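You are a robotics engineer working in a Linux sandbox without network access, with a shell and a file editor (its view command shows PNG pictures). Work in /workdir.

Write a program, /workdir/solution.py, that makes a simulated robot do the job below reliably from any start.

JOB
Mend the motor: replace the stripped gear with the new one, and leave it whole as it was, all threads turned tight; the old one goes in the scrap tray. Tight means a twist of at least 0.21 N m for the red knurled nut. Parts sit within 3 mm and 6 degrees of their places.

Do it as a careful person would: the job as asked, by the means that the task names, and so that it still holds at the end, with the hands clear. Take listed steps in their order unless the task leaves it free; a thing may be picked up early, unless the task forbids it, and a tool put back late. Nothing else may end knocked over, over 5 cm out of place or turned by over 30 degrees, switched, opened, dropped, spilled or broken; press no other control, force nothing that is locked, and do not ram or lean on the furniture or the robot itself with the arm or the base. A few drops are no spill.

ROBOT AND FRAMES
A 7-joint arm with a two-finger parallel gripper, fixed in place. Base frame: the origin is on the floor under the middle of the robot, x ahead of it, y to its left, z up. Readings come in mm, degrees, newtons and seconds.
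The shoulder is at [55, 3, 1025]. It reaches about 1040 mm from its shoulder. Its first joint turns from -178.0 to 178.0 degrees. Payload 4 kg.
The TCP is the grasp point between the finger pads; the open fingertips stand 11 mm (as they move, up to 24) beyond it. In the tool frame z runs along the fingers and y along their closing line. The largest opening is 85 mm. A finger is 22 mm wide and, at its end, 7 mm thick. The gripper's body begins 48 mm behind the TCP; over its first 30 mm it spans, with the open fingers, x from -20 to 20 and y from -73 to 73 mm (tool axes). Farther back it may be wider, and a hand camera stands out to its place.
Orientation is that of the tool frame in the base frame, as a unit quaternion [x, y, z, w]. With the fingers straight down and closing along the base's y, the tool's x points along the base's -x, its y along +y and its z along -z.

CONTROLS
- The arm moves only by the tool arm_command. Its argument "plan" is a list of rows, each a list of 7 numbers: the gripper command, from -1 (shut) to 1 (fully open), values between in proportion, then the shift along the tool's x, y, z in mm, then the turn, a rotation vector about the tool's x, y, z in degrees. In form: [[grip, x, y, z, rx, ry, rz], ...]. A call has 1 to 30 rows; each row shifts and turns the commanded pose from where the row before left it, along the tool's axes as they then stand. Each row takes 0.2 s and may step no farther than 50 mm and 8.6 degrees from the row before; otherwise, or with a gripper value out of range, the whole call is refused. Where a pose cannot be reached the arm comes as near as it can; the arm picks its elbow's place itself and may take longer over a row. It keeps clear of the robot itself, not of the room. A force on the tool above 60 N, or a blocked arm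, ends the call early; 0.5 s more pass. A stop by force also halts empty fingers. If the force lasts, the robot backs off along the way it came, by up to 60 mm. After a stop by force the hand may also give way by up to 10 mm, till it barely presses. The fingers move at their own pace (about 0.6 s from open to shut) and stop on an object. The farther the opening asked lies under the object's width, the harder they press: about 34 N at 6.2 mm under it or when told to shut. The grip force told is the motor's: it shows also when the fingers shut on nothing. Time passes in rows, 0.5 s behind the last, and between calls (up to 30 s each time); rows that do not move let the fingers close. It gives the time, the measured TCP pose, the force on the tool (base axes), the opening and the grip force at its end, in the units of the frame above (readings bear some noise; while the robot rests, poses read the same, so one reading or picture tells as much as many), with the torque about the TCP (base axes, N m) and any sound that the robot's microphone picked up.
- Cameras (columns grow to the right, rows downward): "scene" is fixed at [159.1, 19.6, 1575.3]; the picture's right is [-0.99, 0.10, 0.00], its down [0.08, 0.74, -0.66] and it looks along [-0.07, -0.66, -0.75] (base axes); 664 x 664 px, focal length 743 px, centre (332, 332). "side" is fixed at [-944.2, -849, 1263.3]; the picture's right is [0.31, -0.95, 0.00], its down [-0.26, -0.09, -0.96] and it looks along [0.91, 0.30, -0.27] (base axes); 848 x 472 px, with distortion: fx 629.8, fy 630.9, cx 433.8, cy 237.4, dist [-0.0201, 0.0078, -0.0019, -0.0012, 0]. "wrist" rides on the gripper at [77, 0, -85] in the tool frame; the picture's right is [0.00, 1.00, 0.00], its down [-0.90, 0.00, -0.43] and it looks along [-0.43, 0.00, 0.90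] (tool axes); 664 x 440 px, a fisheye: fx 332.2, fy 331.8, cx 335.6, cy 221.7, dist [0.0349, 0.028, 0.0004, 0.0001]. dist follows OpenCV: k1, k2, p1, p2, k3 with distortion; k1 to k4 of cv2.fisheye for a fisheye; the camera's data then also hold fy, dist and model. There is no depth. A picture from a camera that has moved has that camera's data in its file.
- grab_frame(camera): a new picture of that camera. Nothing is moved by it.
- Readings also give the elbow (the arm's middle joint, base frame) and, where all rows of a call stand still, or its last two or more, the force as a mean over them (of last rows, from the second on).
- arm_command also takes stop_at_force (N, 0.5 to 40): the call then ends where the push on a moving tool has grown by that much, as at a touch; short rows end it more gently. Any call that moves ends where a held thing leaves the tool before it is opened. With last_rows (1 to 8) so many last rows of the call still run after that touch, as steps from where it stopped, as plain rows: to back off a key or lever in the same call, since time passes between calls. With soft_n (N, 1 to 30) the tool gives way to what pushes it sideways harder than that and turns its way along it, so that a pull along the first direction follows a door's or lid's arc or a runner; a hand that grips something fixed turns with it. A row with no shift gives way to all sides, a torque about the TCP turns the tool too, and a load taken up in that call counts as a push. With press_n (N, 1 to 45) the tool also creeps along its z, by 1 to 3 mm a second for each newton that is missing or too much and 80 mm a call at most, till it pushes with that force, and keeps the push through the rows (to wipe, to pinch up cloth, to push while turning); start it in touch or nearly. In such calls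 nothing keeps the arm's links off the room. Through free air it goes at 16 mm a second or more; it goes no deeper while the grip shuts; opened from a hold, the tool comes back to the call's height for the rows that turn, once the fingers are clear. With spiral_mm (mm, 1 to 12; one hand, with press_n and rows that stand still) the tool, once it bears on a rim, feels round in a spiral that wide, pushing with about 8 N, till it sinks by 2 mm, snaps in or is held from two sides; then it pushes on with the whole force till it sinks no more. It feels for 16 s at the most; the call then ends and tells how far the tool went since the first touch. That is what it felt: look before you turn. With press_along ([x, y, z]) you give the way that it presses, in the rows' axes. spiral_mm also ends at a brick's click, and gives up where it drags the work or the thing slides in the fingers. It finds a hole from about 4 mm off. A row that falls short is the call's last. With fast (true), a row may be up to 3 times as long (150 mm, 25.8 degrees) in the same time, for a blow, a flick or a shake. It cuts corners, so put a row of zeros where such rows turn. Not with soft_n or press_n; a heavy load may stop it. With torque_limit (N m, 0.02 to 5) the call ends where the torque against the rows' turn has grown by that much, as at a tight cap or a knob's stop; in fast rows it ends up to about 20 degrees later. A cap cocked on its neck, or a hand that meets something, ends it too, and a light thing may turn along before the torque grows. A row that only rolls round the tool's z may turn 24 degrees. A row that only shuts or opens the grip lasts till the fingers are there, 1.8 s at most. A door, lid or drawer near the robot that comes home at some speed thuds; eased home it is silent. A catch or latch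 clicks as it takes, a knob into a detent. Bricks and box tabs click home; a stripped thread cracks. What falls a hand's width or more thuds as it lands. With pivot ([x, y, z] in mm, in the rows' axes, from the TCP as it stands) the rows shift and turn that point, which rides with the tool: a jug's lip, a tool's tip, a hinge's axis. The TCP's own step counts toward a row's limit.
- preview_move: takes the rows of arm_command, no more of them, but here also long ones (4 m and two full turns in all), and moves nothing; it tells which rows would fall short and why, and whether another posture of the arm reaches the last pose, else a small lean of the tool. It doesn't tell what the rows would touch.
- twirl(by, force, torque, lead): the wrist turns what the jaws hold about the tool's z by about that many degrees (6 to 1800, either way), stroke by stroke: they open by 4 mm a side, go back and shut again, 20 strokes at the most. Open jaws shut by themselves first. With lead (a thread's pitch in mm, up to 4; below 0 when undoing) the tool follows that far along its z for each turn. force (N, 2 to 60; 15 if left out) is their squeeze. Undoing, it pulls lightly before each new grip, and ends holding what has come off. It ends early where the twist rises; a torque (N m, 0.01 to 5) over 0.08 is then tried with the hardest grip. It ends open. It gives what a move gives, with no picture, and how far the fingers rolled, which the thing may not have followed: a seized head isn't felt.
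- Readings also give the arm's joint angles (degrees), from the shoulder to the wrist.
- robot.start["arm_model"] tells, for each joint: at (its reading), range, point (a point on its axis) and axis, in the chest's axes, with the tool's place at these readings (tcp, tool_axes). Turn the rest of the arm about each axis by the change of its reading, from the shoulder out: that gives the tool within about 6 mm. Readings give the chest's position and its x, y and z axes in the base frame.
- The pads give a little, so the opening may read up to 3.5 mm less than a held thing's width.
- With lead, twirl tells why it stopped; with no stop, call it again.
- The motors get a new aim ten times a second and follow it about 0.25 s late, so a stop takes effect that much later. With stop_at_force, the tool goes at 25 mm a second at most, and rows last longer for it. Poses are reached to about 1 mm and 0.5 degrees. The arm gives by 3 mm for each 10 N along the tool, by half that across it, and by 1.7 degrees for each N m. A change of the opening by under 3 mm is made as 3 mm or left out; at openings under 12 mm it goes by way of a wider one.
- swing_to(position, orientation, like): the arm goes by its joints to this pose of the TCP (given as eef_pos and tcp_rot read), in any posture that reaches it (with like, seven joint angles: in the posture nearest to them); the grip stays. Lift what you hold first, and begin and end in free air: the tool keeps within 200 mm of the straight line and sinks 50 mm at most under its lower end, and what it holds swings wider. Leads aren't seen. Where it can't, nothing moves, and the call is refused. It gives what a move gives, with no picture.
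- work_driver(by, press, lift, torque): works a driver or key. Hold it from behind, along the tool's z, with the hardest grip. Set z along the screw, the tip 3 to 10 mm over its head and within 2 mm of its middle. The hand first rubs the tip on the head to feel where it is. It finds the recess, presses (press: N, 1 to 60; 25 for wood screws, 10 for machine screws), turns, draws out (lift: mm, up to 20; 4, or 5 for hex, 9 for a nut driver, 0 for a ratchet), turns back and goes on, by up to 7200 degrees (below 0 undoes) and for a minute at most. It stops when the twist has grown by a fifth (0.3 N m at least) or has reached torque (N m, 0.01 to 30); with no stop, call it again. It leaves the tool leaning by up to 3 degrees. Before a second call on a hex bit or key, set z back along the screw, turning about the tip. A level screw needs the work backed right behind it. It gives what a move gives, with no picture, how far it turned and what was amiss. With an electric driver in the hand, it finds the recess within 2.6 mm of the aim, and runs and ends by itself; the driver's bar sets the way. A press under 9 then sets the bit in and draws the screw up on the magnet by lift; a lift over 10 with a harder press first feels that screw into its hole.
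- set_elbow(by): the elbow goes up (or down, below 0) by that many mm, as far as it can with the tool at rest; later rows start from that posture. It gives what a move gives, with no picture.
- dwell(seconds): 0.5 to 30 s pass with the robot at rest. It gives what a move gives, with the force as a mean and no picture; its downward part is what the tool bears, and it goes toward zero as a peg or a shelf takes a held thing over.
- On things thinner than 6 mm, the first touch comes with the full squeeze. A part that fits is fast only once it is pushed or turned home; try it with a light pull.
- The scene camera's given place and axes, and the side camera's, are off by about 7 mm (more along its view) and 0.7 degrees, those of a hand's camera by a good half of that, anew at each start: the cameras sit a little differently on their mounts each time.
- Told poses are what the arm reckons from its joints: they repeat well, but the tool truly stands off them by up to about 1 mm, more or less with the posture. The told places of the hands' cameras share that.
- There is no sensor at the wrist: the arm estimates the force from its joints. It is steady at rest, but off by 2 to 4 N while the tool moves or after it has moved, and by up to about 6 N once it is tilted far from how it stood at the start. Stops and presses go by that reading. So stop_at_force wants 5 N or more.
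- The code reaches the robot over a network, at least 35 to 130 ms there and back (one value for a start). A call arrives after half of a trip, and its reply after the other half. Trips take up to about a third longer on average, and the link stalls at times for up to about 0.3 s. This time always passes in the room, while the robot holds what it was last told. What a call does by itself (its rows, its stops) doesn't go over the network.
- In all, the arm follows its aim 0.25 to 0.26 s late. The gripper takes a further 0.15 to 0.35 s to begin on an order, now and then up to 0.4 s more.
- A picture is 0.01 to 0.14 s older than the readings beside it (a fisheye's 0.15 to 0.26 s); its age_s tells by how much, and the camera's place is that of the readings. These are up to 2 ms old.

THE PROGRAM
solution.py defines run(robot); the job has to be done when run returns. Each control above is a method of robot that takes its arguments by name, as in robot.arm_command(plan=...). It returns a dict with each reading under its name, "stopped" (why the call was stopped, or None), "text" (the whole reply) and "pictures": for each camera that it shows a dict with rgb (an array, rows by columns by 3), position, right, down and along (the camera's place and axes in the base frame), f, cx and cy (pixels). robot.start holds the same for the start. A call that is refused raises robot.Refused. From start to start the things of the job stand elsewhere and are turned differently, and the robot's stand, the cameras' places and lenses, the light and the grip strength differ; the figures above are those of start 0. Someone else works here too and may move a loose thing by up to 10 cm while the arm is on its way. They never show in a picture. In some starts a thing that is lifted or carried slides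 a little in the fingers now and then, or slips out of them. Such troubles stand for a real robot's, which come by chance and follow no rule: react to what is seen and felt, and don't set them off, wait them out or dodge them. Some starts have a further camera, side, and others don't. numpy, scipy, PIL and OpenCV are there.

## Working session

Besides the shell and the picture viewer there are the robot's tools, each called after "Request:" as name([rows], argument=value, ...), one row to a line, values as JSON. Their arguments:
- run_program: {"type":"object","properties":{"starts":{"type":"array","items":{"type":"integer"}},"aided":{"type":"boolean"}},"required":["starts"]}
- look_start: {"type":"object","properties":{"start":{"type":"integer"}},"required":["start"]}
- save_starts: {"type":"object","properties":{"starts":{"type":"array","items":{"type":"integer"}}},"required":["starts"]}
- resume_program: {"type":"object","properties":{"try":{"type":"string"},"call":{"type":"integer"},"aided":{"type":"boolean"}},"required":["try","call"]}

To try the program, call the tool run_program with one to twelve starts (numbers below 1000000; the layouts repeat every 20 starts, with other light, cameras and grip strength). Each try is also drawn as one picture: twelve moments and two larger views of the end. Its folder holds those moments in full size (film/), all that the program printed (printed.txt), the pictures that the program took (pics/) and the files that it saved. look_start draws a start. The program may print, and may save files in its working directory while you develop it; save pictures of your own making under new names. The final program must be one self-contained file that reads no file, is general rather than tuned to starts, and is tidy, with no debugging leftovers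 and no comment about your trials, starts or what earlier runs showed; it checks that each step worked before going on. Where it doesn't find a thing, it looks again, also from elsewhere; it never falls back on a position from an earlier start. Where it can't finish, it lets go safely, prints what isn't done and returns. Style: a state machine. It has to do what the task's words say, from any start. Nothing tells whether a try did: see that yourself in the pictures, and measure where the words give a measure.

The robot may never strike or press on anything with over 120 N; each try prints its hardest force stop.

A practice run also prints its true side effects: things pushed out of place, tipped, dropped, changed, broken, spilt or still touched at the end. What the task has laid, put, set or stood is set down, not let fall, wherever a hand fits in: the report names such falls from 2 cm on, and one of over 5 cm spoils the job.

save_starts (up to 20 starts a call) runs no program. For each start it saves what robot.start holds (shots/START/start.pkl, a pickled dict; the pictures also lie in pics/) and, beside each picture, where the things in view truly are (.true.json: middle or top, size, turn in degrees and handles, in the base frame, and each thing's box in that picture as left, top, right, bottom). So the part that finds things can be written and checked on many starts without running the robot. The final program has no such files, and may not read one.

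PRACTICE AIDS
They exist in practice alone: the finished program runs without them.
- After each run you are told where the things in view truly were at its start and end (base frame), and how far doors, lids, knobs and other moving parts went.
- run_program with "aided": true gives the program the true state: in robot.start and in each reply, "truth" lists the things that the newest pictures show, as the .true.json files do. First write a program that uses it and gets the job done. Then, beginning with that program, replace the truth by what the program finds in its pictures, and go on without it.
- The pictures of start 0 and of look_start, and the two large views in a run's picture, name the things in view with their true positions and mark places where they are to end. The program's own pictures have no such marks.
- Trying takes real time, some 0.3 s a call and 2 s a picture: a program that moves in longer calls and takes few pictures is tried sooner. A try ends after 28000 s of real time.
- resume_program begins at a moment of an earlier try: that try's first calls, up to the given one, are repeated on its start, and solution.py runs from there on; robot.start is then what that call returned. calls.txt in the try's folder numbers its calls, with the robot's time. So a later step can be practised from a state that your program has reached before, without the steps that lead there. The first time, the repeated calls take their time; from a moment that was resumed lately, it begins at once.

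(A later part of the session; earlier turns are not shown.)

```bash
cd /workdir; ls; ls runs | tail -20; wc -l src/*.py dev/*; cat src/a_vision.py
```

```text
dev
pics
runs
shots
solution.py
src
start0
002_start12
003_start12
004_start12
005_start13
005_start6
006_start0
006_start14
006_start3
006_start8
007_start17
007_start9
008_start1
008_start12
008_start2
008_start8
   422 src/a_vision.py
   173 src/b_arm.py
   525 src/c_job.py
  1120 src/main.py
    76 dev/base.py
     4 dev/build.sh
    39 dev/dims.py
    15 dev/e1.py
    23 dev/e2.py
    13 dev/e3.py
    39 dev/e4.py
    79 dev/e5.py
    35 dev/e6.py
    21 dev/geo.py
    12 dev/held.py
    16 dev/mont.py
    37 dev/t_cal.py
    27 dev/t_const.py
    13 dev/t_scene.py
    26 dev/t_vis.py
    64 dev/wrap.py
  2779 total
"""Mend the hub motor: swap the stripped gear for the new one and put everything back.

Lengths are in mm, angles in degrees. A heading is the direction in which the wrist camera
stands from the fingers. Heights on the motor are counted from the bench mat.
"""
import itertools
import math
from dataclasses import dataclass, replace
from enum import Enum, auto
from functools import cached_property

import cv2
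import numpy as np
from scipy.optimize import least_squares
from scipy.spatial.transform import Rotation

UP = np.array([0.0, 0.0, 1.0])

BENCH_HEIGHTS = range(670, 821, 15)     # where a bench top is looked for
BOLT_PLACES = ((53, 58), (53, -58), (-53, 58), (-53, -58))
BODY_RADIUS, BODY_TOP = 56.0, 77.0
PIN_CIRCLE, PIN_TOP = 31.0, 84.5
AXLE_RADIUS, AXLE_TOP = 6.0, 123.0
THREAD_PITCH = 1.75
TRAY_FLOOR = 4.0


def wrap(angle, period=360.0):
    return (angle + period / 2) % period - period / 2


def towards(angle):
    angle = np.radians(angle)
    return np.stack([np.cos(angle), np.sin(angle), 0.0 * angle], -1)


def bearing(vector):
    return math.degrees(math.atan2(vector[1], vector[0]))


def spin(angle):
    return np.array([towards(angle), towards(angle + 90), UP]).T


def at_height(point, z):
    return np.array([point[0], point[1], z], float)


def apart(a, b):
    return np.linalg.norm((np.asarray(a) - b)[..., :2], axis=-1)


def grid(centre, half, step):
    """Points of a level square round `centre`; rows run along y, columns along x."""
    offsets = np.arange(-round(half / step), round(half / step) + 1) * step
    x, y = np.meshgrid(offsets, offsets)
    return centre + np.dstack([x, y, 0 * x])


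# ---------------------------------------------------------------- the things and their outlines
# An outline is a set of points on upright walls: rows of x, y, normal x, normal y, lowest z, highest z.

def circle(radius, low, high, count=36, centre=(0, 0, 0), inward=False):
    out = towards(np.arange(count) * 360.0 / count)
    return np.c_[(centre + radius * out)[:, :2], (-out if inward else out)[:, :2],
                 np.full(count, low), np.full(count, high)]


def rectangle(half_x, half_y, low, high):
    along = np.linspace(-0.85, 0.85, 12)
    return np.array([row for s in (-1, 1) for k in along for row in
                     ([s * half_x, k * half_y, s, 0, low, high], [k * half_x, s * half_y, 0, s, low, high])])


def plate_outline(arms):
    hub = circle(13.0, 0, 16)
    rows = [hub[np.max([hub[:, 2:4] @ towards(angle)[:2] for angle in arms], 0) < 0.9]]
    for angle in arms:
        arm, side = towards(angle), towards(angle + 90)
        eye = circle(8.2, 0, 2.6, 24, PIN_CIRCLE * arm)
        rows += [eye[eye[:, 2:4] @ arm[:2] > -0.7], circle(4.8, 0, 2.6, 12, PIN_CIRCLE * arm, inward=True)]
        rows += [[[*(r * arm + 4.9 * s * side)[:2], *(s * side)[:2], 0, 2.6]] for r in (16, 19, 22) for s in (-1, 1)]
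    return np.vstack(rows)


@dataclass(frozen=True, eq=False)
class Thing:
    name: str
    colour: str             # the View channel that is high inside the outline
    outline: np.ndarray
    blob: tuple             # radii of a disc of that colour and of a ring round it that lacks it
    height: float
    radius: float           # of its footprint
    period: float = 0.0     # its symmetry, where its turn matters
    good_fit: float = 0.7
    width: float = 0.0      # between the fingers
    seat: float = 0.0       # height of its underside on the motor
    tip_gap: float = 1.5    # of the fingertips above its underside


NUT = Thing('red nut', 'red', circle(15.45, 0.9, 14.1), (13, 23, 29), 15, 16, width=31, seat=109.5, tip_gap=2)
SLEEVE = Thing('brass sleeve', 'yellow', circle(10.1, 0.2, 15.7), (9, 17, 23), 16, 11,
               good_fit=0.6, width=20, seat=94, tip_gap=2)
PLATE = Thing('retaining plate', 'dark', plate_outline((0, 120, 240)), (11, 20, 26), 16, 39,
              period=120, good_fit=0.5, width=26.5, seat=78, tip_gap=5.5)
HELD_PLATE = replace(PLATE, outline=plate_outline((0,)), good_fit=0.45)
OLD_GEAR = Thing('stripped gear', 'brown', circle(11.0, 13, 13, inward=True), (17, 26, 32), 13, 20,
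                 good_fit=0.6, width=38, seat=64)
NEW_GEAR = Thing('new gear', 'dark', np.vstack([circle(9.0, 13, 13), circle(6.0, 13, 13, 24, inward=True)]),
                 (9, 12, 17), 13, 20, width=39, seat=64)
TRAY = Thing('scrap tray', 'yellow', rectangle(45, 55, 8, 27), (40, 72, 82), 28, 72, period=180, good_fit=0.55)
BASE = Thing('base plate', 'blue', rectangle(65, 70, 0, 6), (), 6, 96, period=180)
BOLT = Thing('bolt', 'steel', circle(5.4, 10, 10), (), 10, 6, good_fit=0.75)


@dataclass
class Sighting:
    """The middle of a thing's underside, its turn, and how well its outline fits there."""
    position: np.ndarray
    yaw: float = 0.0
    score: float = 0.0


# ---------------------------------------------------------------- pictures

class View:
    """A picture with its camera's geometry. `mount` is the camera's shift and turn off its told pose.

    Colours are scaled so that the grey bench mat is 1, 1, 1.
    """

    def __init__(self, picture, mount):
        self.lens, self.mount = picture, mount
        rgb = np.asarray(picture['rgb'], np.float32) + 1
        top, low = rgb.max(2), rgb.min(2)
        grey = (top - low < 0.22 * top) & (top > 0.5 * np.percentile(top, 85))
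        self.rgb = rgb / np.median(rgb[grey] if grey.any() else rgb.reshape(-1, 3), axis=0)

    def pose(self, mount=None):
        mount = self.mount if mount is None else mount
        axes = np.array([self.lens['right'], self.lens['down'], self.lens['along']], float).T
        return (self.lens['position'] + axes @ mount[:3],
                axes @ Rotation.from_rotvec(mount[3:], degrees=True).as_matrix())

    @property
    def eye(self):
        return self.pose()[0]

    def project(self, points, mount=None):
        eye, axes = self.pose(mount)
        x, y, z = np.moveaxis((np.asarray(points, float) - eye) @ axes, -1, 0)
        if self.lens.get('model') == 'fisheye':
            r = np.hypot(x, y) + 1e-9
            angle = np.arctan2(r, z)
            scale = angle * np.polyval([*self.lens['dist'][3::-1], 1.0], angle ** 2) / r
        else:
            scale = 1 / np.maximum(z, 1e-3)
        return np.stack([self.lens['cx'] + self.lens['f'] * x * scale,
                         self.lens['cy'] + self.lens.get('fy', self.lens['f']) * y * scale], -1)

    def slide(self, point, z):
        """The point at height z that appears where `point` does."""
        ray = point - self.eye
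        return point + ray * (z - point[2]) / ray[2]

    def sample(self, channel, points):
        """A channel's values where these points (two leading axes) appear; 0 outside the picture."""
        pixels = np.clip(self.project(points), -10, 1e4).astype(np.float32)
        return cv2.remap(getattr(self, channel), pixels[..., 0], pixels[..., 1], cv2.INTER_LINEAR)

    def _tint(self, formula):
        return 1.5 * np.maximum(formula(*np.moveaxis(self.rgb, -1, 0)), 0) / (self.rgb.max(2) + 0.5)

    @cached_property
    def red(self):
        return self._tint(lambda r, g, b: r - g - abs(g - b))

    @cached_property
    def yellow(self):
        return self._tint(lambda r, g, b: np.minimum(r, g) - b)

    @cached_property
    def brown(self):
        return self._tint(lambda r, g, b: 2 * np.minimum(r - g, 2 * (g - b)))

    @cached_property
    def blue(self):
        return self._tint(lambda r, g, b: 2 * (b - r))

    @cached_property
    def steel(self):
        return 0.25 * self.rgb.mean(2) - self.blue

    @cached_property
    def dark(self):
        return -0.7 * np.log(self.rgb.mean(2) + 0.25)

    @cached_property
    def bare(self):
        """1 where the picture shows smooth grey mat."""
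        rgb = cv2.GaussianBlur(self.rgb, (0, 0), 1.2)
        level = rgb.mean(2)
        slope = np.hypot(*np.gradient(np.log(level)))
        bare = (np.ptp(rgb, axis=2) < 0.1 * level + 0.02) & (slope < 0.035) & (level > 0.4) & (level < 1.35)
        return cv2.erode(bare.astype(np.float32), np.ones((3, 3)))


def silhouette(view, thing, position, yaw):
    """The outline as the camera sees it: points from the thing's middle, and their outward normals."""
    turn = spin(yaw)[:2, :2]
    points, normals = thing.outline[:, :2] @ turn.T, thing.outline[:, 2:4] @ turn.T
    wall_in_view = (((view.eye - position)[:2] - points) * normals).sum(1) > 0
    z = np.where(wall_in_view, thing.outline[:, 4], thing.outline[:, 5])
    return np.c_[points, z], np.c_[normals, 0 * z]


def seek(views, thing, guess, reach, step=1.5, any_turn=False):
    """The place within `reach` of a guess where the thing's colour steps most across its outline."""
    places = grid(guess.position, reach, step).reshape(-1, 1, 3)
    turns = [0.0]
    if thing.period:
        limit, turn_step = thing.period / 2 if any_turn else 10, math.degrees(1.5 * step / thing.radius)
        turns = np.linspace(-limit, limit, 2 * math.ceil(limit / turn_step) + 1)
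    best = replace(guess, score=-math.inf)
    for turn in turns:
        scores = 0
        for view in views:
            points, normals = silhouette(view, thing, guess.position, guess.yaw + turn)
            inner, outer = (view.sample(thing.colour, places + points + gap * normals) for gap in (-step, step))
            scores = scores + (inner - outer).mean(1) / len(views)
        if scores.max() > best.score:
            best = Sighting(places[scores.argmax(), 0], guess.yaw + turn, float(scores.max()))
    return best


def fit(views, thing, guess, reach=5.0, free_height=False):
    """Fit an upright thing's outline to the edges near a guess. The score is the share of it that is found."""
    found = seek(views, thing, guess, reach)
    position, yaw = found.position, found.yaw
    for span in (2.4, 1.8, 1.4, 1.4):
        offsets = np.arange(-span, span + 0.01, 0.1)
        slopes, misses, strengths = [], [], []
        for view in views:
            points, normals = silhouette(view, thing, position, yaw)
            lines = (position + points)[:, None] + offsets[:, None] * normals[:, None]
            inner, outer = (view.sample(thing.colour, lines + gap * normals[:, None]) for gap in (-0.5, 0.5))
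            steps = cv2.GaussianBlur(inner - outer, (7, 1), 1.5)
            peak = steps.argmax(1)
            rays = position + points - view.eye
            slopes.append(np.c_[normals[:, :2], free_height * (rays * normals).sum(1) / -rays[:, 2],
                                np.radians(np.cross(points, normals)[:, 2])])
            misses.append(offsets[peak])
            strengths.append(steps.max(1) * (peak > 0) * (peak < len(offsets) - 1))
        slopes, misses, strengths = np.vstack(slopes), np.concatenate(misses), np.concatenate(strengths)
        weights = trust = np.clip(strengths / max(0.5 * np.percentile(strengths, 75), 0.05) - 0.3, 0, 1)
        for _ in range(6):
            change = np.linalg.solve(slopes.T * weights @ slopes + 1e-3 * np.eye(4), slopes.T * weights @ misses)
            rest = misses - slopes @ change
            weights = trust / (1 + (rest / 0.5) ** 2)
        position, yaw = position + change[:3], yaw + change[3]
    pixel = np.linalg.norm(position - views[0].eye) / views[0].lens['f']
    return Sighting(position, yaw, float(np.mean((trust > 0.2) & (abs(rest) < max(0.6, pixel)))))


def blobs(views, thing, centre, half, step=2.0, count=12, allowed=None):
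    """The places, level with `centre`, where a patch of the thing's colour and size stands out in all views."""
    places = grid(centre, half, step)
    core, inner, outer = thing.blob
    r = apart(grid(np.zeros(3), outer, step), np.zeros(3))
    disc, ring = r <= core, (r >= inner) & (r <= outer)
    kernel = (disc / disc.sum() - ring / ring.sum()).astype(np.float32)
    response = np.min([cv2.filter2D(view.sample(thing.colour, places + 0.75 * thing.height * UP), -1, kernel)
                       for view in views], 0)
    peaks = (response >= cv2.dilate(response, np.ones_like(kernel, np.uint8))) & (response > 0.07)
    if allowed is not None:
        peaks &= allowed(places)
    order = np.argsort(-response[peaks])[:count]
    return [Sighting(place, 0.0, float(score)) for place, score in zip(places[peaks][order], response[peaks][order])]


def ring_mean(view, channel, centre, radius):
    return float(view.sample(channel, centre + radius * towards(np.arange(0, 360, 15.0))[None]).mean())


def matches(view, thing, seen):
    """Whether a fitted outline is that thing; both gears have the same bearing, so their colour decides."""
    if thing is NEW_GEAR and ring_mean(view, 'brown', seen.position + thing.height * UP, 14) > 0.25:
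        return False
    return seen.score >= thing.good_fit


def spot(views, thing, centre, half, allowed=None, free_height=False):
    """Every upright thing of this kind that stands about level with `centre`, the best fit first."""
    step = 3.0 if thing is TRAY else 2.0
    fits = [fit(views, thing, seek(views, thing, blob, 4 * step, step, any_turn=True), 3, free_height)
            for blob in blobs(views, thing, centre, half, allowed=allowed)]
    return sorted((seen for seen in fits if matches(views[0], thing, seen)), key=lambda seen: -seen.score)


# ---------------------------------------------------------------- the motor and the bench

def spot_motor(view, centre, half, heights):
    """The foot of the motor: a red nut at the right height over a blue base plate. None if there is none."""
    best = Sighting(None, 0.0, 0.04)
    for nut in blobs([view], NUT, at_height(centre, np.mean(heights) + NUT.seat), half, 3.0, count=8):
        for z in heights:
            foot = at_height(view.slide(nut.position + 11 * UP, z + NUT.seat + 11), z)
            base = seek([view], BASE, Sighting(foot), 9, 3.0, any_turn=True)
            if base.score * nut.score > best.score:
                best = replace(base, score=base.score * nut.score)
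    return None if best.position is None else best


def landmarks(base):
    """The four bolts and the nut, each with its place on a motor whose foot is sighted at `base`."""
    bolts = [(BOLT, base.position + spin(base.yaw) @ [x, y, 0]) for x, y in BOLT_PLACES]
    return bolts + [(NUT, base.position + NUT.seat * UP)]


def adjust(views, base, mount, rough, known_height):
    """The motor's pose and camera's mount that fit the landmarks best. The score counts those that agree."""
    marks = []
    for view in views:
        local = seek([view], BASE, base, 28, 2.0) if rough else base
        for index, (thing, place) in enumerate(landmarks(local)):
            seen = fit([view], thing, Sighting(place), 12 if rough else 4)
            middle = thing.outline[0, 4:].mean() * UP
            if seen.score >= thing.good_fit:
                marks.append((view, index, middle, view.project(seen.position + middle)))

    def errors(x):
        places = landmarks(Sighting(x[6:9], x[9]))
        misses = [view.project(places[index][1] + middle, x[:6]) - pixel for view, index, middle, pixel in marks]
        return np.concatenate(misses + [x[:3] / 15, x[3:6] / 1.5, [known_height * 10 * (x[8] - base.position[2])]])

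    result = least_squares(errors, np.r_[mount, base.position, base.yaw], loss='soft_l1', f_scale=0.5)
    agreeing = (np.linalg.norm(result.fun[:2 * len(marks)].reshape(-1, 2), axis=1) < 1.2).sum()
    return Sighting(result.x[6:9], result.x[9], agreeing), result.x[:6]


def calibrate(views, base, mount, known_height=False):
    """Refine the motor's pose, and in place the camera's mount, so that all views agree. None if they don't."""
    turns = (0,) if known_height else (0, 90)   # the base plate is so nearly square that either may be right
    base, mount[:] = max((adjust(views, replace(base, yaw=base.yaw + turn), mount, True, known_height)
                          for turn in turns), key=lambda result: result[0].score)
    base, mount[:] = adjust(views, base, mount, False, known_height)
    return base if base.score >= 2 * len(views) + 2 else None


def spot_stripped_gear(views, foot):
    """The direction from the axle to the brown gear, or None."""
    def brownness(angle):
        top = foot + PIN_CIRCLE * towards(angle) + (OLD_GEAR.seat + OLD_GEAR.height) * UP
        return np.mean([ring_mean(view, 'brown', top, 14) - ring_mean(view, 'brown', top, 8) for view in views])

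    angle = max(range(0, 360, 2), key=brownness)
    return float(angle) if brownness(angle) > 0.1 else None


class Bench:
    """A map round the motor of where the mat is bare, kept up to date from the wrist camera."""
    HALF, STEP = 450, 3.0
    FINGER_ROW = 25     # the fingers show from about this many rows under the picture's centre on

    def __init__(self, foot):
        self.foot = foot
        self.cells = grid(foot, self.HALF, self.STEP)
        self.from_axle = apart(self.cells, foot)
        self.bare = np.zeros(self.from_axle.shape, bool)

    def update(self, view, held=None):
        """Take over what a view shows of the mat. `held` is the middle and radius of a part in the fingers."""
        pixels = view.project(self.cells)
        seen = ((pixels > 2).all(-1) & (pixels[..., 0] < view.rgb.shape[1] - 3)
                & (pixels[..., 1] < view.lens['cy'] + self.FINGER_ROW)
                & (apart(self.cells, view.eye) < 1.3 * (view.eye[2] - self.foot[2])))
        blockers = [(self.foot + z * UP, r) for z, r in ((30, 58), (55, 58), (80, 55), (100, 25), (120, 22))]
        for centre, radius in blockers + ([held] if held else []):
            share = (centre[2] - self.foot[2]) / (view.eye[2] - self.foot[2])
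            seen &= apart(self.cells + share * (view.eye - self.cells), centre) > radius
        self.bare[seen] = view.sample('bare', self.cells)[seen] > 0.5

    def _distance_to(self, mask):
        return self.STEP * cv2.distanceTransform((~mask).astype(np.uint8), cv2.DIST_L2, 5)

    def _at(self, values, points):
        index = np.clip(np.round((points - self.cells[0, 0])[..., :2] / self.STEP).astype(int), 0, len(values) - 1)
        return values[index[..., 1], index[..., 0]]

    def mat(self):
        """The bare cells that belong to the mat round the motor; small specks count as bare."""
        _, labels, stats, _ = cv2.connectedComponentsWithStats((~self.bare).astype(np.uint8))
        bare = self.bare | (stats[labels, cv2.CC_STAT_AREA] < 12)
        _, labels = cv2.connectedComponents(bare.astype(np.uint8), connectivity=4)
        return bare & np.isin(labels, labels[bare & (self.from_axle > 75) & (self.from_axle < 115)])

    def room(self, points):
        """How far the bare mat reaches round each point."""
        return self._at(self._distance_to(~self.mat()), points)

    def near_mat(self, points):
        return self._at(self._distance_to(self.mat()), points) < 70

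    def clearance_gauge(self, target, radius):
        """A function that tells how near points come, sideways, to anything as high, other than the target.

        What isn't bare mat is taken to be as high as a tray, and to rise like a leaning card away from the mat.
        """
        flat = self.mat() | (apart(self.cells, target) < radius + 14) | (self.from_axle < BASE.radius + 6)
        heights = np.where(flat, 0, np.maximum(TRAY.height, 1.8 * self._distance_to(flat)))
        for reach, top in ((BASE.radius - 14, BOLT.height), (BODY_RADIUS, BODY_TOP - 15), (BODY_RADIUS - 5, BODY_TOP),
                           (PIN_CIRCLE + 4, PIN_TOP), (AXLE_RADIUS + 4, AXLE_TOP)):
            heights[self.from_axle < reach] = top
        levels = np.arange(0, 250, 10)
        distances = np.dstack([self._distance_to(heights > level) - self._distance_to(heights <= level)
                               for level in levels])

        def gauge(points):
            layer = np.clip((points[:, 2] - self.foot[2] - 3) // 10, 0, len(levels) - 1).astype(int)
            return float(self._at(distances, points)[np.arange(len(points)), layer].min())

        return gauge
```

```bash
cd /workdir; cat src/b_arm.py
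```

```text
# ---------------------------------------------------------------- the arm

class Trouble(Exception):
    """A step didn't work as it should."""


def attitude(heading, lean=0.0):
    """The tool's axes with the fingers down, or leaning out towards the heading."""
    return spin(heading) @ np.diag([1.0, -1.0, -1.0]) @ Rotation.from_euler('y', lean, degrees=True).as_matrix()


def fingertip(opening):
    """How far the fingertips stand beyond the TCP; they swing on links."""
    return math.sqrt(57.15 ** 2 - (opening / 2 - 4.9) ** 2) - 32.65


def hand_points(opening):
    """Points on the hull of the hand, its camera and the wrist, in the tool frame."""
    half, tip = opening / 2, fingertip(opening)
    layers = [(11, half + 8, tip), (14, half + 18, tip - 25), (20, min(half + 36, 73), tip - 45), (20, 73, -78)]
    points = [[i * x, j * y, z] for x, y, z in layers for i in (-1, 0, 1) for j in (-1, -0.75, 0.75, 1)]
    points += [[x, y, -66] for x in (60, 80, 100) for y in (-20, 0, 20)]
    for radius, z in ((40, -78), (42, -110), (47, -140), (47, -175), (47, -210)):
        points += list(radius * towards(np.arange(0, 360, 30.0)) + z * UP)
    return np.array(points, float)


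class Arm:
    """Moves in absolute terms. Rows add up on the commanded pose, so that pose (the aim) is kept here too."""
    WRIST_REACH, WRIST_TO_TCP = 712.0, 309.5
    ROLL_LIMIT = 170.0

    def __init__(self, robot):
        self.robot = robot
        self.shoulder = np.array(robot.start['chest position']) + [*robot.start['arm_model']['point'][0][:2], 0]
        self.holding = None
        self.read(robot.start)
        self.opening = self.width
        self.aim_at_rest()

    def read(self, reply):
        self.position = np.array(reply['eef_pos'], float)
        self.axes = Rotation.from_quat(reply['tcp_rot']).as_matrix()
        self.width, self.last_joint = reply['width'], reply['joint angles'][6]
        return reply['stopped'] or ''

    def aim_at_rest(self):
        self.aim, self.aim_axes = self.position.copy(), self.axes.copy()

    def azimuth(self, point):
        return bearing(point - self.shoulder)

    @property
    def heading(self):
        """The aimed heading, counted on through full turns as the wrist's last joint goes."""
        middle = self.azimuth(self.aim) + self.last_joint
        return middle + wrap(bearing(self.aim_axes[:, 1]) + 90 - middle)

    @property
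    def lean(self):
        return math.degrees(math.asin(self.aim_axes[:, 2] @ towards(self.heading)))

    def reaches(self, position, heading=0.0, lean=0.0):
        wrist = position - self.WRIST_TO_TCP * attitude(heading, lean)[:, 2]
        return np.linalg.norm(wrist - self.shoulder) < self.WRIST_REACH and apart(position, self.shoulder) > 250

    def within_reach(self, position, heading, lean=0.0):
        """That position, or the first one on the way from there to the shoulder that the arm reaches."""
        inward = -towards(self.azimuth(position))
        return next((position + k * inward for k in range(0, 300, 5)
                     if self.reaches(position + k * inward, heading, lean)), position)

    def run(self, rows, **guard):
        """Run rows of shift and turn at the present opening. Tells whether the guard stopped them."""
        grip = float(np.clip(self.opening / 42.5 - 1, -1, 1))
        for first in range(0, len(rows), 30):
            plan, start = [[grip, *map(float, row)] for row in rows[first:first + 30]], self.aim
            stopped = self.read(self.robot.arm_command(plan=plan, **guard))
            for row in plan:
                self.aim = self.aim + self.aim_axes @ row[1:4]
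                self.aim_axes = self.aim_axes @ Rotation.from_rotvec(row[4:], degrees=True).as_matrix()
            touched = "row's line" in stopped and 'stop_at_force' in guard
            if touched:
                way = self.aim - start
                self.aim = start + way * ((self.position - start) @ way) / (way @ way)
            elif stopped:
                self.aim_at_rest()
            if self.holding and self.width < self.holding.width - 7:
                lost, self.holding = self.holding, None
                raise Trouble(f'the {lost.name} slipped out of the fingers')
            if touched or (stopped and 'torque_limit' in guard):
                return True
            if stopped:
                raise Trouble(stopped)
        return False

    def move(self, position, heading=None, lean=None, step=45.0, **guard):
        """Go straight to a pose, turning the way that keeps the wrist within its range."""
        old_heading, old_lean = self.heading, self.lean
        if heading is None:
            heading = old_heading
        else:
            choices = [h for h in heading + 360.0 * np.arange(-3, 4)
                       if abs(h - self.azimuth(position)) < self.ROLL_LIMIT + 20]
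            heading = min(choices, key=lambda h: abs(h - old_heading))
        lean = old_lean if lean is None else lean
        askew = Rotation.from_matrix(attitude(old_heading, old_lean).T @ self.aim_axes).as_rotvec(degrees=True)
        turn = math.hypot(heading - old_heading, lean - old_lean) + np.linalg.norm(askew)
        count = max(1, math.ceil(np.linalg.norm(position - self.aim) / step), math.ceil(turn / 8))
        rows, axes = [], self.aim_axes
        for share in np.arange(1, count + 1) / count:
            then = (attitude(old_heading + share * (heading - old_heading), old_lean + share * (lean - old_lean))
                    @ Rotation.from_rotvec((1 - share) * askew, degrees=True).as_matrix())
            rows.append([*axes.T @ (position - self.aim) / count,
                         *Rotation.from_matrix(axes.T @ then).as_rotvec(degrees=True)])
            axes = then
        if self.run(rows, **guard):
            return True
        if np.linalg.norm(self.position - position) > 12:
            self.aim_at_rest()
            raise Trouble('the arm fell short of its aim')
        return False

    def rise(self, z, step=45.0):
        if self.aim[2] < z - 0.1:
            self.move(at_height(self.aim, z), step=step)

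    def lower(self, z, force=8.0, step=3.0):
        """Go straight down until something is touched. Tells whether it was."""
        return self.move(at_height(self.aim, z), step=step, stop_at_force=force)

    def settle(self, position):
        """Take out what friction leaves between the aimed and the true position."""
        for _ in range(3):
            if abs(self.position - position).max() < 0.35:
                break
            self.aim = self.aim + 0.8 * (self.position - self.aim)
            self.move(position)

    def grip(self, opening):
        self.opening = opening
        self.run([[0] * 6])

    def release(self, opening):
        self.holding = None
        self.grip(opening)

    def roll(self, angle, rise=0.0, step=23.9, **guard):
        """Turn anticlockwise, seen from above, about the fingers."""
        count = max(1, math.ceil(abs(angle) / step))
        return self.run([[0, 0, -rise / count, 0, 0, -angle / count]] * count, **guard)

    def tug(self):
        """Pull lightly on what is gripped. Tells whether it comes along; if not, the pull is taken back."""
        z = self.position[2]
        self.move(at_height(self.aim, z + 5), step=2.6)
        if self.position[2] > z + 2.5:
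            return True
        self.move(at_height(self.aim, z))
        return False

    def tighten(self, torque):
        """Screw down what stands between the fingers. Tells whether the twist rose to that torque."""
        stopped = self.read(self.robot.twirl(by=720, force=15, torque=torque, lead=THREAD_PITCH))
        self.aim_at_rest()
        self.opening = self.width
        return 'torque' in stopped

    def photograph(self, camera):
        self.read(self.robot.dwell(seconds=0.5))
        return self.robot.grab_frame(camera=camera)['pictures'][camera]
```

```bash
cd /workdir; cat src/c_job.py
```

```text
# ---------------------------------------------------------------- the job

class Place(Enum):
    MOTOR = 'on the motor'
    MAT = 'on the mat'
    TRAY = 'in the scrap tray'
    ASTRAY = 'astray'


class State(Enum):
    FIND_MOTOR = auto()
    CALIBRATE = auto()
    LOCATE = auto()
    GRASP = auto()
    UNSCREW = auto()
    PARK = auto()
    SCRAP = auto()
    FIT = auto()
    SCREW = auto()
    TIGHTEN = auto()
    RECOVER = auto()
    END = auto()


STEPS = ((NUT, Place.MAT), (SLEEVE, Place.MAT), (PLATE, Place.MAT), (OLD_GEAR, Place.TRAY),
         (NEW_GEAR, Place.MOTOR), (PLATE, Place.MOTOR), (SLEEVE, Place.MOTOR), (NUT, Place.MOTOR),
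         (OLD_GEAR, Place.TRAY))

TRAVEL = 173.0          # TCP above the mat: a held part clears the axle
CLOSE_LOOK = 55.0       # TCP above a grasp for the last look
STROKE = 239.0          # of the wrist, per grip on the nut
TIGHT = 0.35            # N m: the 0.21 asked for, and a margin for the error of the arm's estimate
TRIES_PER_STEP = 10
# Corrections to try when a part doesn't go on: along the heading, across it, and of its turn.
NUDGES = ((0, 0, 0), (0, 0, 0), (1.5, 0, 2.5), (-1.5, 0, -2.5), (0, 1.5, 5), (0, -1.5, -5), (3, 0, 0), (-3, 0, 0))


@dataclass
class Grip:
    """How a part sits in the fingers: its underside's middle in the tool frame, and its turn from the heading."""
    offset: np.ndarray
    yaw: float = 0.0
    depth: float = 0.0      # how much higher its apparent size puts it
    clear: bool = False     # whether a picture showed it well


class Mender:
    """The state machine. A step ends only when LOCATE sees its part where the step wants it."""

    def __init__(self, robot):
        self.robot, self.arm = robot, Arm(robot)
        self.mount = np.zeros(6)
        self.motor = self.bench = self.front = self.nut_touch = self.grip = None
        self.steps, self.tries, self.redone = list(STEPS), 0, False
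        self.last = {}              # where each thing was last seen or put
        self.turn_to_go = 0.0       # of the nut, down to where it was tight
        self.nut_tight = False

    def run(self):
        state = State.FIND_MOTOR
        while state is not State.END:
            try:
                state = getattr(self, state.name.lower())()
            except (Trouble, self.robot.Refused) as trouble:
                print(f'{state.name}: {trouble}')
                self.tries += 1
                state = State.RECOVER if self.tries < TRIES_PER_STEP else State.END
        self.finish()

    # ------------------------------------------------------------ looking

    @property
    def part(self):
        return self.steps[0][0]

    @property
    def goal(self):
        return self.steps[0][1]

    @property
    def foot(self):
        return self.motor.position

    def above(self, point, height=TRAVEL):
        return at_height(point, self.foot[2] + height)

    def seat(self, part):
        """Where a part belongs on the motor."""
        peg = self.foot + (PIN_CIRCLE * towards(self.front) if part in (OLD_GEAR, NEW_GEAR) else 0)
        return Sighting(peg + part.seat * UP, self.front)

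    def travel(self, position, heading, lean=0.0):
        """Go up to the travel height, then over to a position at least as high."""
        self.arm.rise(self.foot[2] + TRAVEL)
        self.arm.move(self.arm.within_reach(position, heading, lean), heading, lean)

    def look(self):
        view = View(self.arm.photograph('wrist'), self.mount)
        if self.bench and self.arm.position[2] > self.foot[2] + TRAVEL - 20:
            held = self.arm.holding
            self.bench.update(view, held and (self.arm.position + self.arm.axes @ self.grip.offset + 8 * UP, held.radius + 6))
        return view

    def look_from(self, position, heading, lean=0.0):
        self.travel(position, heading, lean)
        return self.look()

    def lookouts(self):
        """Poses from which the mat is seen: before the motor, behind it, and to either side."""
        near = self.motor.yaw + 90 * round((bearing(self.arm.shoulder - self.foot) - self.motor.yaw) / 90)
        ahead, aside = towards(near), towards(near + 90)
        return [(self.above(self.foot + 90 * ahead, 295), near, 0.0),
                (self.above(self.foot + 20 * ahead, 240), near + 180, 15.0),
                (self.above(self.foot + 40 * ahead + 110 * aside, 270), near + 135, 10.0),
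                (self.above(self.foot + 40 * ahead - 110 * aside, 270), near - 135, 10.0),
                (self.above(self.foot + 150 * ahead - 150 * aside, 295), near, 0.0)]

    def on_mat(self, view, thing, centre, half):
        """What a view shows of a thing standing on or by the mat round `centre`, the likeliest first."""
        seen = spot([view], thing, self.above(centre, 0), half, self.bench.near_mat)
        seen = [s for s in seen if apart(s.position, self.foot) > BODY_RADIUS + 5]
        return sorted(seen, key=lambda s: apart(s.position, centre) / 1000 - s.score)

    def confirm(self, thing, guess):
        """Follow a guess from the travel height until a look from right above agrees with it."""
        for _ in range(4):
            tcp, heading, lean, _ = self.plan(thing, guess)
            self.view = self.look_from(self.above(tcp), heading, lean)
            seen = self.on_mat(self.view, thing, guess.position, 140)
            if not seen:
                return None
            guess, shift = seen[0], apart(seen[0].position, guess.position)
            if shift < 10:
                return guess
        return None

    def on_peg(self, part):
        """The part on its axle or pin, at whatever height, or None."""
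        seat = self.seat(part)
        view = self.look_from(self.above(self.foot + 30 * towards(self.front)), self.front)
        peg_top = PIN_TOP if part in (OLD_GEAR, NEW_GEAR) else AXLE_TOP
        tries = [seek([view], part, replace(seat, position=seat.position + z * UP), 1.5, any_turn=True)
                 for z in np.arange(0, peg_top - part.seat + 2, 3.0)]
        seen = fit([view], part, max(tries, key=lambda s: s.score), 1.5)
        ray, miss = (seen.position - view.eye), (seat.position - seen.position)[:2]
        on_line = seen.position + ray * (miss @ ray[:2]) / (ray[:2] @ ray[:2])
        if not matches(view, part, seen) or apart(on_line, seat.position) > 2.5:
            return None
        return replace(seen, position=at_height(seat.position, max(on_line[2], seat.position[2])))

    def aloft(self, part, centre):
        """A part that has come to rest above the mat, from two views that fix its height."""
        centre = centre if apart(centre, self.foot) > 120 else self.foot
        turn = -math.copysign(70, wrap(self.front - self.arm.azimuth(self.foot)))
        views = [self.look_from(self.above(centre, TRAVEL + 25), self.front + k * turn) for k in (0, 1)]
        others = [self.foot + PIN_CIRCLE * towards(self.front + a) for a in (120, 240)] if part is NEW_GEAR else []
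        seen = [s for z in range(0, int(AXLE_TOP) + 8, 8)
                for s in spot(views, part, self.above(centre, z), 110, free_height=True)
                if all(apart(s.position, other) > 6 for other in others)]
        return max(seen, key=lambda s: s.score, default=None)

    def find(self, thing):
        """Look where the thing last was, then over the whole mat, then on top of things."""
        last = self.last.get(thing)
        if last and apart(last.position, self.foot) < BODY_RADIUS + 5:
            seen = self.on_peg(thing)
        else:
            seen = last and self.confirm(thing, last)
        for pose in self.lookouts():
            if not seen:
                guesses = self.on_mat(self.look_from(*pose), thing, last.position if last else self.foot, 400)
                seen = next(filter(None, (self.confirm(thing, guess) for guess in guesses[:2])), None)
        if not seen and last and thing is not TRAY:
            seen = self.aloft(thing, last.position)
        if not seen:
            raise Trouble(f'the {thing.name} is nowhere to be seen')
        self.last[thing] = seen
        return seen

    def pegged(self, part, seen):
        return apart(seen.position, self.seat(part).position) < 3

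    def place_of(self, part, seen):
        if self.pegged(part, seen):
            seated = seen.position[2] < self.seat(part).position[2] + 3.5
            aligned = not part.period or abs(wrap(seen.yaw - self.front, part.period)) < 5
            return Place.MOTOR if seated and aligned else Place.ASTRAY
        if seen.position[2] > self.foot[2] + 1:
            return Place.ASTRAY
        for tray in spot([self.view], TRAY, seen.position, 60):
            x, y, _ = (seen.position - tray.position) @ spin(tray.yaw)
            if abs(x) < 42 and abs(y) < 52:
                self.last[TRAY] = tray
                self.last[part] = replace(seen, position=self.view.slide(seen.position, self.foot[2] + TRAY_FLOOR))
                return Place.TRAY
        return Place.MAT

    def see_in_hand(self, expected):
        """Measure how the held part sits in the fingers, taking its height in them to be as expected."""
        arm, view = self.arm, self.look()
        shape = HELD_PLATE if self.part is PLATE else self.part
        seen = fit([view], shape, Sighting(arm.position + arm.axes @ expected.offset, arm.heading + expected.yaw), 9)
        if seen.score < shape.good_fit:
            return replace(expected, clear=False)
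        depth = fit([view], shape, seen, 1.5, free_height=True).position[2] - seen.position[2]
        return Grip((seen.position - arm.position) @ arm.axes, seen.yaw - arm.heading if shape.period else 0.0, depth, True)

    # ------------------------------------------------------------ planning

    def plan(self, thing, seen):
        """The TCP, heading, lean and clearance with which to take a thing, or to put the old gear in the tray."""
        part = OLD_GEAR if thing is TRAY else thing
        gauge, hull = self.bench.clearance_gauge(seen.position, thing.radius), hand_points(part.width + 14)
        azimuth = self.arm.azimuth(seen.position)
        wanted = self.stroke_start(-1) if part is NUT and self.goal is Place.MOTOR else self.front
        headings = seen.yaw + np.arange(0, 360, thing.period) if thing.period else wanted + np.arange(0, 360, 15)
        options = []
        for heading, lean in itertools.product(headings, (0, 12, 19, 26, 33)):
            axes = attitude(heading, lean)
            tips = seen.position + (part.tip_gap + 11 * math.sin(math.radians(lean))) * UP
            tcp = tips - fingertip(part.width) * axes[:, 2]
            clearance = gauge(tcp + hull @ axes.T)
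            cost = (1000 * (not self.arm.reaches(self.above(tcp), heading, lean)) - 5 * min(clearance, 15)
                    + (20 + lean) * (lean > 0) + 0.03 * abs(wrap(heading - wanted))
                    + max(0, abs(wrap(heading - azimuth)) - self.arm.ROLL_LIMIT))
            options.append((cost, (tcp, heading, lean, clearance)))
        return min(options, key=lambda option: option[0])[1]

    def stroke_start(self, sense):
        """The heading from which a stroke on the nut goes anticlockwise (1) or clockwise (-1)."""
        return self.arm.azimuth(self.foot) - sense * STROKE / 2

    def parking_spot(self, part, heading, lean):
        """A place near the motor's front where the part and the hand have room, and the upright hand reaches."""
        places = grid(self.foot, 260, 10).reshape(-1, 3)
        room = self.bench.room(places)
        cost = apart(places, self.foot + 110 * towards(self.front)) + 8 * np.maximum(0, part.radius + 32 - room)
        hull = hand_points(part.width + 14) @ attitude(heading, lean).T + fingertip(part.width) * UP
        gauge = self.bench.clearance_gauge(self.foot, 0)
        for index in np.argsort(cost):
            place = places[index]
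            if (room[index] > part.radius + 8 and self.arm.reaches(self.above(place, TRAVEL + 30))
                    and gauge(place + hull) > 8):
                return place
        raise Trouble('there is no free place on the mat')

    # ------------------------------------------------------------ states

    def find_motor(self):
        arm = self.arm
        home, height = arm.azimuth(arm.position), max(arm.position[2], BENCH_HEIGHTS[-1] + 260)
        for swing in (None, 45, -45, -90, 90):
            if swing is not None:
                arm.move(at_height(arm.shoulder + 400 * towards(home + swing), height), home + swing + 150, 0.0)
            for camera in ('scene', 'wrist'):
                rough = spot_motor(View(arm.photograph(camera), np.zeros(6)), arm.shoulder, 900, BENCH_HEIGHTS)
                if rough:
                    self.motor = rough
                    self.motor = spot_motor(self.look_from(*self.lookouts()[0]), rough.position, 150, BENCH_HEIGHTS)
                if self.motor:
                    return State.CALIBRATE
        raise Trouble('the motor is nowhere to be seen')

    def calibrate(self):
        """Fix the motor's pose and the camera's mount from several sides and by touch; map the mat."""
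        def refine(known_height=False):
            self.motor = calibrate(views, self.motor, self.mount, known_height)
            if not self.motor:
                raise Trouble('the views of the motor disagree')

        self.mount[:] = 0
        views = [self.look_from(*pose) for pose in self.lookouts()[:2]]
        refine()
        near = self.lookouts()[0][1]
        turn = -math.copysign(90, wrap(near - self.arm.azimuth(self.foot)))
        views += [self.look_from(self.above(self.foot, TRAVEL - 5), near + k * turn) for k in (2, 1, 0)]
        refine()
        self.front = spot_stripped_gear(views, self.foot)
        if self.front is None:
            raise Trouble('no stripped gear is to be seen on the motor')
        self.nut_touch = self.touch_nut()
        self.motor.position[2] = self.nut_touch - NUT.seat - NUT.height
        refine(known_height=True)
        self.last = {part: self.seat(part) for part in (NUT, SLEEVE, PLATE, OLD_GEAR)}
        plate = fit(views[2:], PLATE, self.seat(PLATE), 1.5)
        self.front = plate.yaw if abs(plate.yaw - self.front) < 6 else self.front
        self.bench = Bench(self.foot)
        for view in views:
            self.bench.update(view)
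        for thing in (NEW_GEAR, TRAY):
            seen = [s for view in views for s in self.on_mat(view, thing, self.foot, 350)]
            if seen:
                self.last[thing] = max(seen, key=lambda s: s.score)
        return State.LOCATE

    def touch_nut(self):
        """The height of the nut's top, felt with the shut fingers."""
        top = self.foot[2] + NUT.seat + NUT.height + fingertip(10)
        self.arm.rise(top + 14)
        self.arm.opening = 0
        self.arm.move(at_height(self.foot, top + 14), self.front, 0.0)
        if not self.arm.lower(top - 16, force=6, step=2):
            raise Trouble('the nut was not felt')
        z = self.arm.position[2] - fingertip(10)
        self.arm.rise(top + 14)
        return z

    def locate(self):
        self.arm.opening = 70
        seen = self.find(self.part)
        done = self.place_of(self.part, seen) is self.goal
        if done and (self.steps[0] != (NUT, Place.MOTOR) or self.nut_tight):
            print(f'the {self.part.name} is {self.goal.value}')
            self.steps, self.tries = self.steps[1:], 0
            return State.LOCATE if self.steps else State.END
        self.tries += 1
        return State.GRASP if self.tries < TRIES_PER_STEP else State.END

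    def grasp(self):
        arm, part, seen = self.arm, self.part, self.last[self.part]
        pegged, on_mat = self.pegged(part, seen), seen.position[2] < self.foot[2] + TRAY_FLOOR + 1
        arm.opening = part.width + (11 if pegged else 14)
        if pegged:
            seat = self.seat(part).position
            seen.position = seat if seen.position[2] < seat[2] + 3.5 else seen.position
            tip_gap = -1.5 if part is OLD_GEAR else part.tip_gap
            tcp, lean = seen.position + (tip_gap + fingertip(part.width)) * UP, 0.0
            heading = self.front + (wrap(seen.yaw - self.front, part.period) if part.period else 0)
            if part is NUT:
                heading = self.stroke_start(-1 if self.goal is Place.MOTOR else 1)
        else:
            tcp, heading, lean, _ = self.plan(part, seen)
        self.travel(self.above(tcp), heading, lean)
        if on_mat:
            arm.move(tcp + CLOSE_LOOK * UP)
            view = self.look()
            closer = fit([view], part, seen, 9)
            if not matches(view, part, closer):
                return State.LOCATE
            tcp, heading = tcp + closer.position - seen.position, heading + (closer.yaw - seen.yaw) * bool(part.period)
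            seen = self.last[part] = closer
            arm.move(tcp + 25 * UP, heading)
        if arm.lower(tcp[2], force=12, step=5) and arm.position[2] > tcp[2] + 3:
            raise Trouble(f'the fingers were stopped above the {part.name}')
        arm.settle(tcp)
        arm.grip(0)
        if abs(arm.width - part.width) > 4:
            raise Trouble(f'the fingers missed the {part.name}')
        self.grip = Grip((seen.position - arm.position) @ arm.axes)
        if pegged and part is NUT:
            return State.SCREW if self.goal is Place.MOTOR else State.UNSCREW
        arm.holding = part
        fit_to_go_on = self.goal is Place.MOTOR and on_mat and not lean
        if fit_to_go_on:
            self.grip = self.see_in_hand(self.grip)
        arm.rise(arm.aim[2] + 28, step=5 if pegged else 14)
        arm.rise(self.foot[2] + TRAVEL, step=20)
        return State.SCRAP if self.goal is Place.TRAY else State.FIT if fit_to_go_on else State.PARK

    def unscrew(self):
        arm, self.nut_tight = self.arm, False
        for _ in range(18):
            arm.grip(0)
            arm.roll(STROKE, rise=THREAD_PITCH * STROKE / 360)
            self.turn_to_go += STROKE
            if arm.tug():
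                arm.holding = NUT
                arm.rise(self.foot[2] + TRAVEL, step=10)
                return State.PARK
            arm.grip(NUT.width + 11)
            arm.roll(-STROKE)
        raise Trouble('the nut does not come off')

    def set_down(self, place):
        """Lower the held part, which hangs over `place`, until it stands; let go and draw back."""
        arm, part = self.arm, self.arm.holding
        tcp = place - arm.aim_axes @ self.grip.offset
        arm.move(tcp + 25 * UP)
        if not arm.lower(tcp[2] - 15, force=6):
            raise Trouble(f'nothing was felt under the {part.name}')
        self.last[part] = Sighting(place, arm.heading + self.grip.yaw)
        arm.release(part.width + 10)
        arm.rise(arm.aim[2] + 25, step=13)

    def park(self):
        arm, part = self.arm, self.arm.holding
        heading, lean = (arm.heading, arm.lean) if part is NUT or arm.lean > 5 else (self.front - self.grip.yaw, 0.0)
        for _ in range(3):
            place = self.parking_spot(part, heading, lean)
            room = self.bench.room(place)
            self.look_from(self.above(place - attitude(heading, lean) @ self.grip.offset), heading, lean)
            if self.bench.room(place) > min(room - 6, part.radius + 20):
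                break
        self.set_down(place)
        return State.LOCATE

    def scrap(self):
        tray = self.find(TRAY)
        tcp, heading, lean, _ = self.plan(TRAY, tray)
        self.travel(self.above(tcp), heading, lean)
        self.set_down(tray.position + TRAY_FLOOR * UP)
        return State.LOCATE

    def fit(self):
        """Put the held part on its axle or pin; one that has slid in the fingers is set down and taken anew."""
        arm, part, seat = self.arm, self.part, self.seat(self.part).position
        heading = self.stroke_start(-1) if part is NUT else self.front - self.grip.yaw
        self.travel(self.above(seat), heading)
        before, now = self.grip, self.see_in_hand(self.grip)
        slid = before.clear and (not now.clear or np.linalg.norm(now.offset - before.offset) > 1.2
                                 or abs(now.depth - before.depth) > 3)
        if slid and self.tries < 5:
            print(f'the {part.name} has slid in the fingers')
            return State.PARK
        heading = heading if part is NUT else self.front - now.yaw
        tcp = seat - attitude(heading) @ now.offset
        peg = (PIN_TOP if part is NEW_GEAR else AXLE_TOP) - part.seat
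        arm.move(at_height(tcp, arm.aim[2]), heading)
        if arm.lower(tcp[2] + peg + 4, step=5):
            return State.PARK
        arm.settle(tcp + (peg + 4) * UP)
        if part is NUT:
            return self.start_thread(tcp[2] + peg)
        for along, across, turn in NUDGES:
            threaded = arm.position[2] < tcp[2] + peg - 5
            shift = np.zeros(3) if threaded else spin(heading) @ [along, across, 0]
            arm.move(at_height(tcp + shift, arm.aim[2]) if not threaded else arm.aim, heading + turn * threaded)
            arm.lower(tcp[2] - 3, force=12 if threaded else 8)
            short = arm.position[2] - tcp[2]
            if short < 1.8:
                break
            arm.rise(arm.aim[2] + 3)
        if short > (4 if part is PLATE else 10):
            arm.rise(self.foot[2] + TRAVEL, step=10)
            return State.PARK
        self.last[part] = self.seat(part)
        arm.release(part.width + 10)
        arm.rise(arm.aim[2] + 20, step=10)
        return State.LOCATE

    def start_thread(self, z):
        """Press the nut lightly on the axle's end, where the TCP is at height z, and turn it until it holds."""
        arm = self.arm
        if not arm.lower(z - 12, force=6, step=2):
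            raise Trouble('the axle was not felt under the nut')
        arm.move(arm.aim - 2.5 * UP)
        cocked = arm.roll(-STROKE, rise=-THREAD_PITCH * STROKE / 360, torque_limit=TIGHT)
        if cocked:
            arm.roll(self.stroke_start(-1) - arm.heading)
        if arm.tug():
            return State.PARK
        self.last[NUT] = self.seat(NUT)
        self.turn_to_go -= STROKE
        arm.release(NUT.width + 11)
        arm.roll(self.stroke_start(-1) - arm.heading)
        return State.SCREW

    def screw(self):
        """Run the nut down in long strokes until it is near its seat."""
        arm = self.arm
        while self.turn_to_go > 2 * STROKE:
            arm.grip(0)
            resisted = arm.roll(-STROKE, rise=-THREAD_PITCH * STROKE / 360, torque_limit=TIGHT)
            self.turn_to_go = 0 if resisted else self.turn_to_go - STROKE
            arm.grip(NUT.width + 11)
            arm.roll(self.stroke_start(-1) - arm.heading)
        return State.TIGHTEN

    def tighten(self):
        """Tighten the nut, feel that it resists, and that it stands as low as it did at first."""
        arm = self.arm
        for _ in range(5):
            if arm.tighten(TIGHT):
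                arm.grip(0)
                self.nut_tight = arm.roll(-14, step=1.0, torque_limit=0.3)
                arm.grip(NUT.width + 11)
            if self.nut_tight:
                break
        self.turn_to_go = 0.0
        if not self.nut_tight:
            raise Trouble('the nut does not get tight')
        if self.touch_nut() > self.nut_touch + 1.5:
            print('the nut stands too high')
            self.nut_tight = False
            if self.redone:
                return State.END
            self.steps, self.tries, self.redone = list(STEPS), 0, True
        return State.LOCATE

    def recover(self):
        """Get the hand free; set down what it still holds."""
        arm = self.arm
        if self.bench is None:
            arm.rise(arm.aim[2] + 30)
            self.motor = None
            return State.FIND_MOTOR
        if arm.holding:
            arm.rise(self.foot[2] + TRAVEL, step=20)
            return State.PARK
        if arm.opening == 0:
            self.last[self.part] = Sighting(self.above(arm.position, 0), arm.heading)
            arm.grip(self.part.width + 10)
        arm.rise(self.foot[2] + TRAVEL, step=20)
        return State.LOCATE

    def finish(self):
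        """Set down what is still held, take the hand clear, and say how things stand."""
        arm = self.arm
        for action in (lambda: arm.holding and self.park(),
                       lambda: arm.opening == 0 and not arm.holding and arm.grip(50),
                       lambda: self.bench and arm.rise(self.foot[2] + TRAVEL + 25)):
            try:
                action()
            except (Trouble, self.robot.Refused) as trouble:
                print(trouble)
        for part, goal in dict(self.steps).items():
            print(f'NOT DONE: the {part.name} is not known to be {goal.value}' + (' and tight' if part is NUT else ''))
        if not self.steps:
            print('The motor is mended: new gear in, nut tight, stripped gear in the scrap tray.')


def run(robot):
    Mender(robot).run()
```

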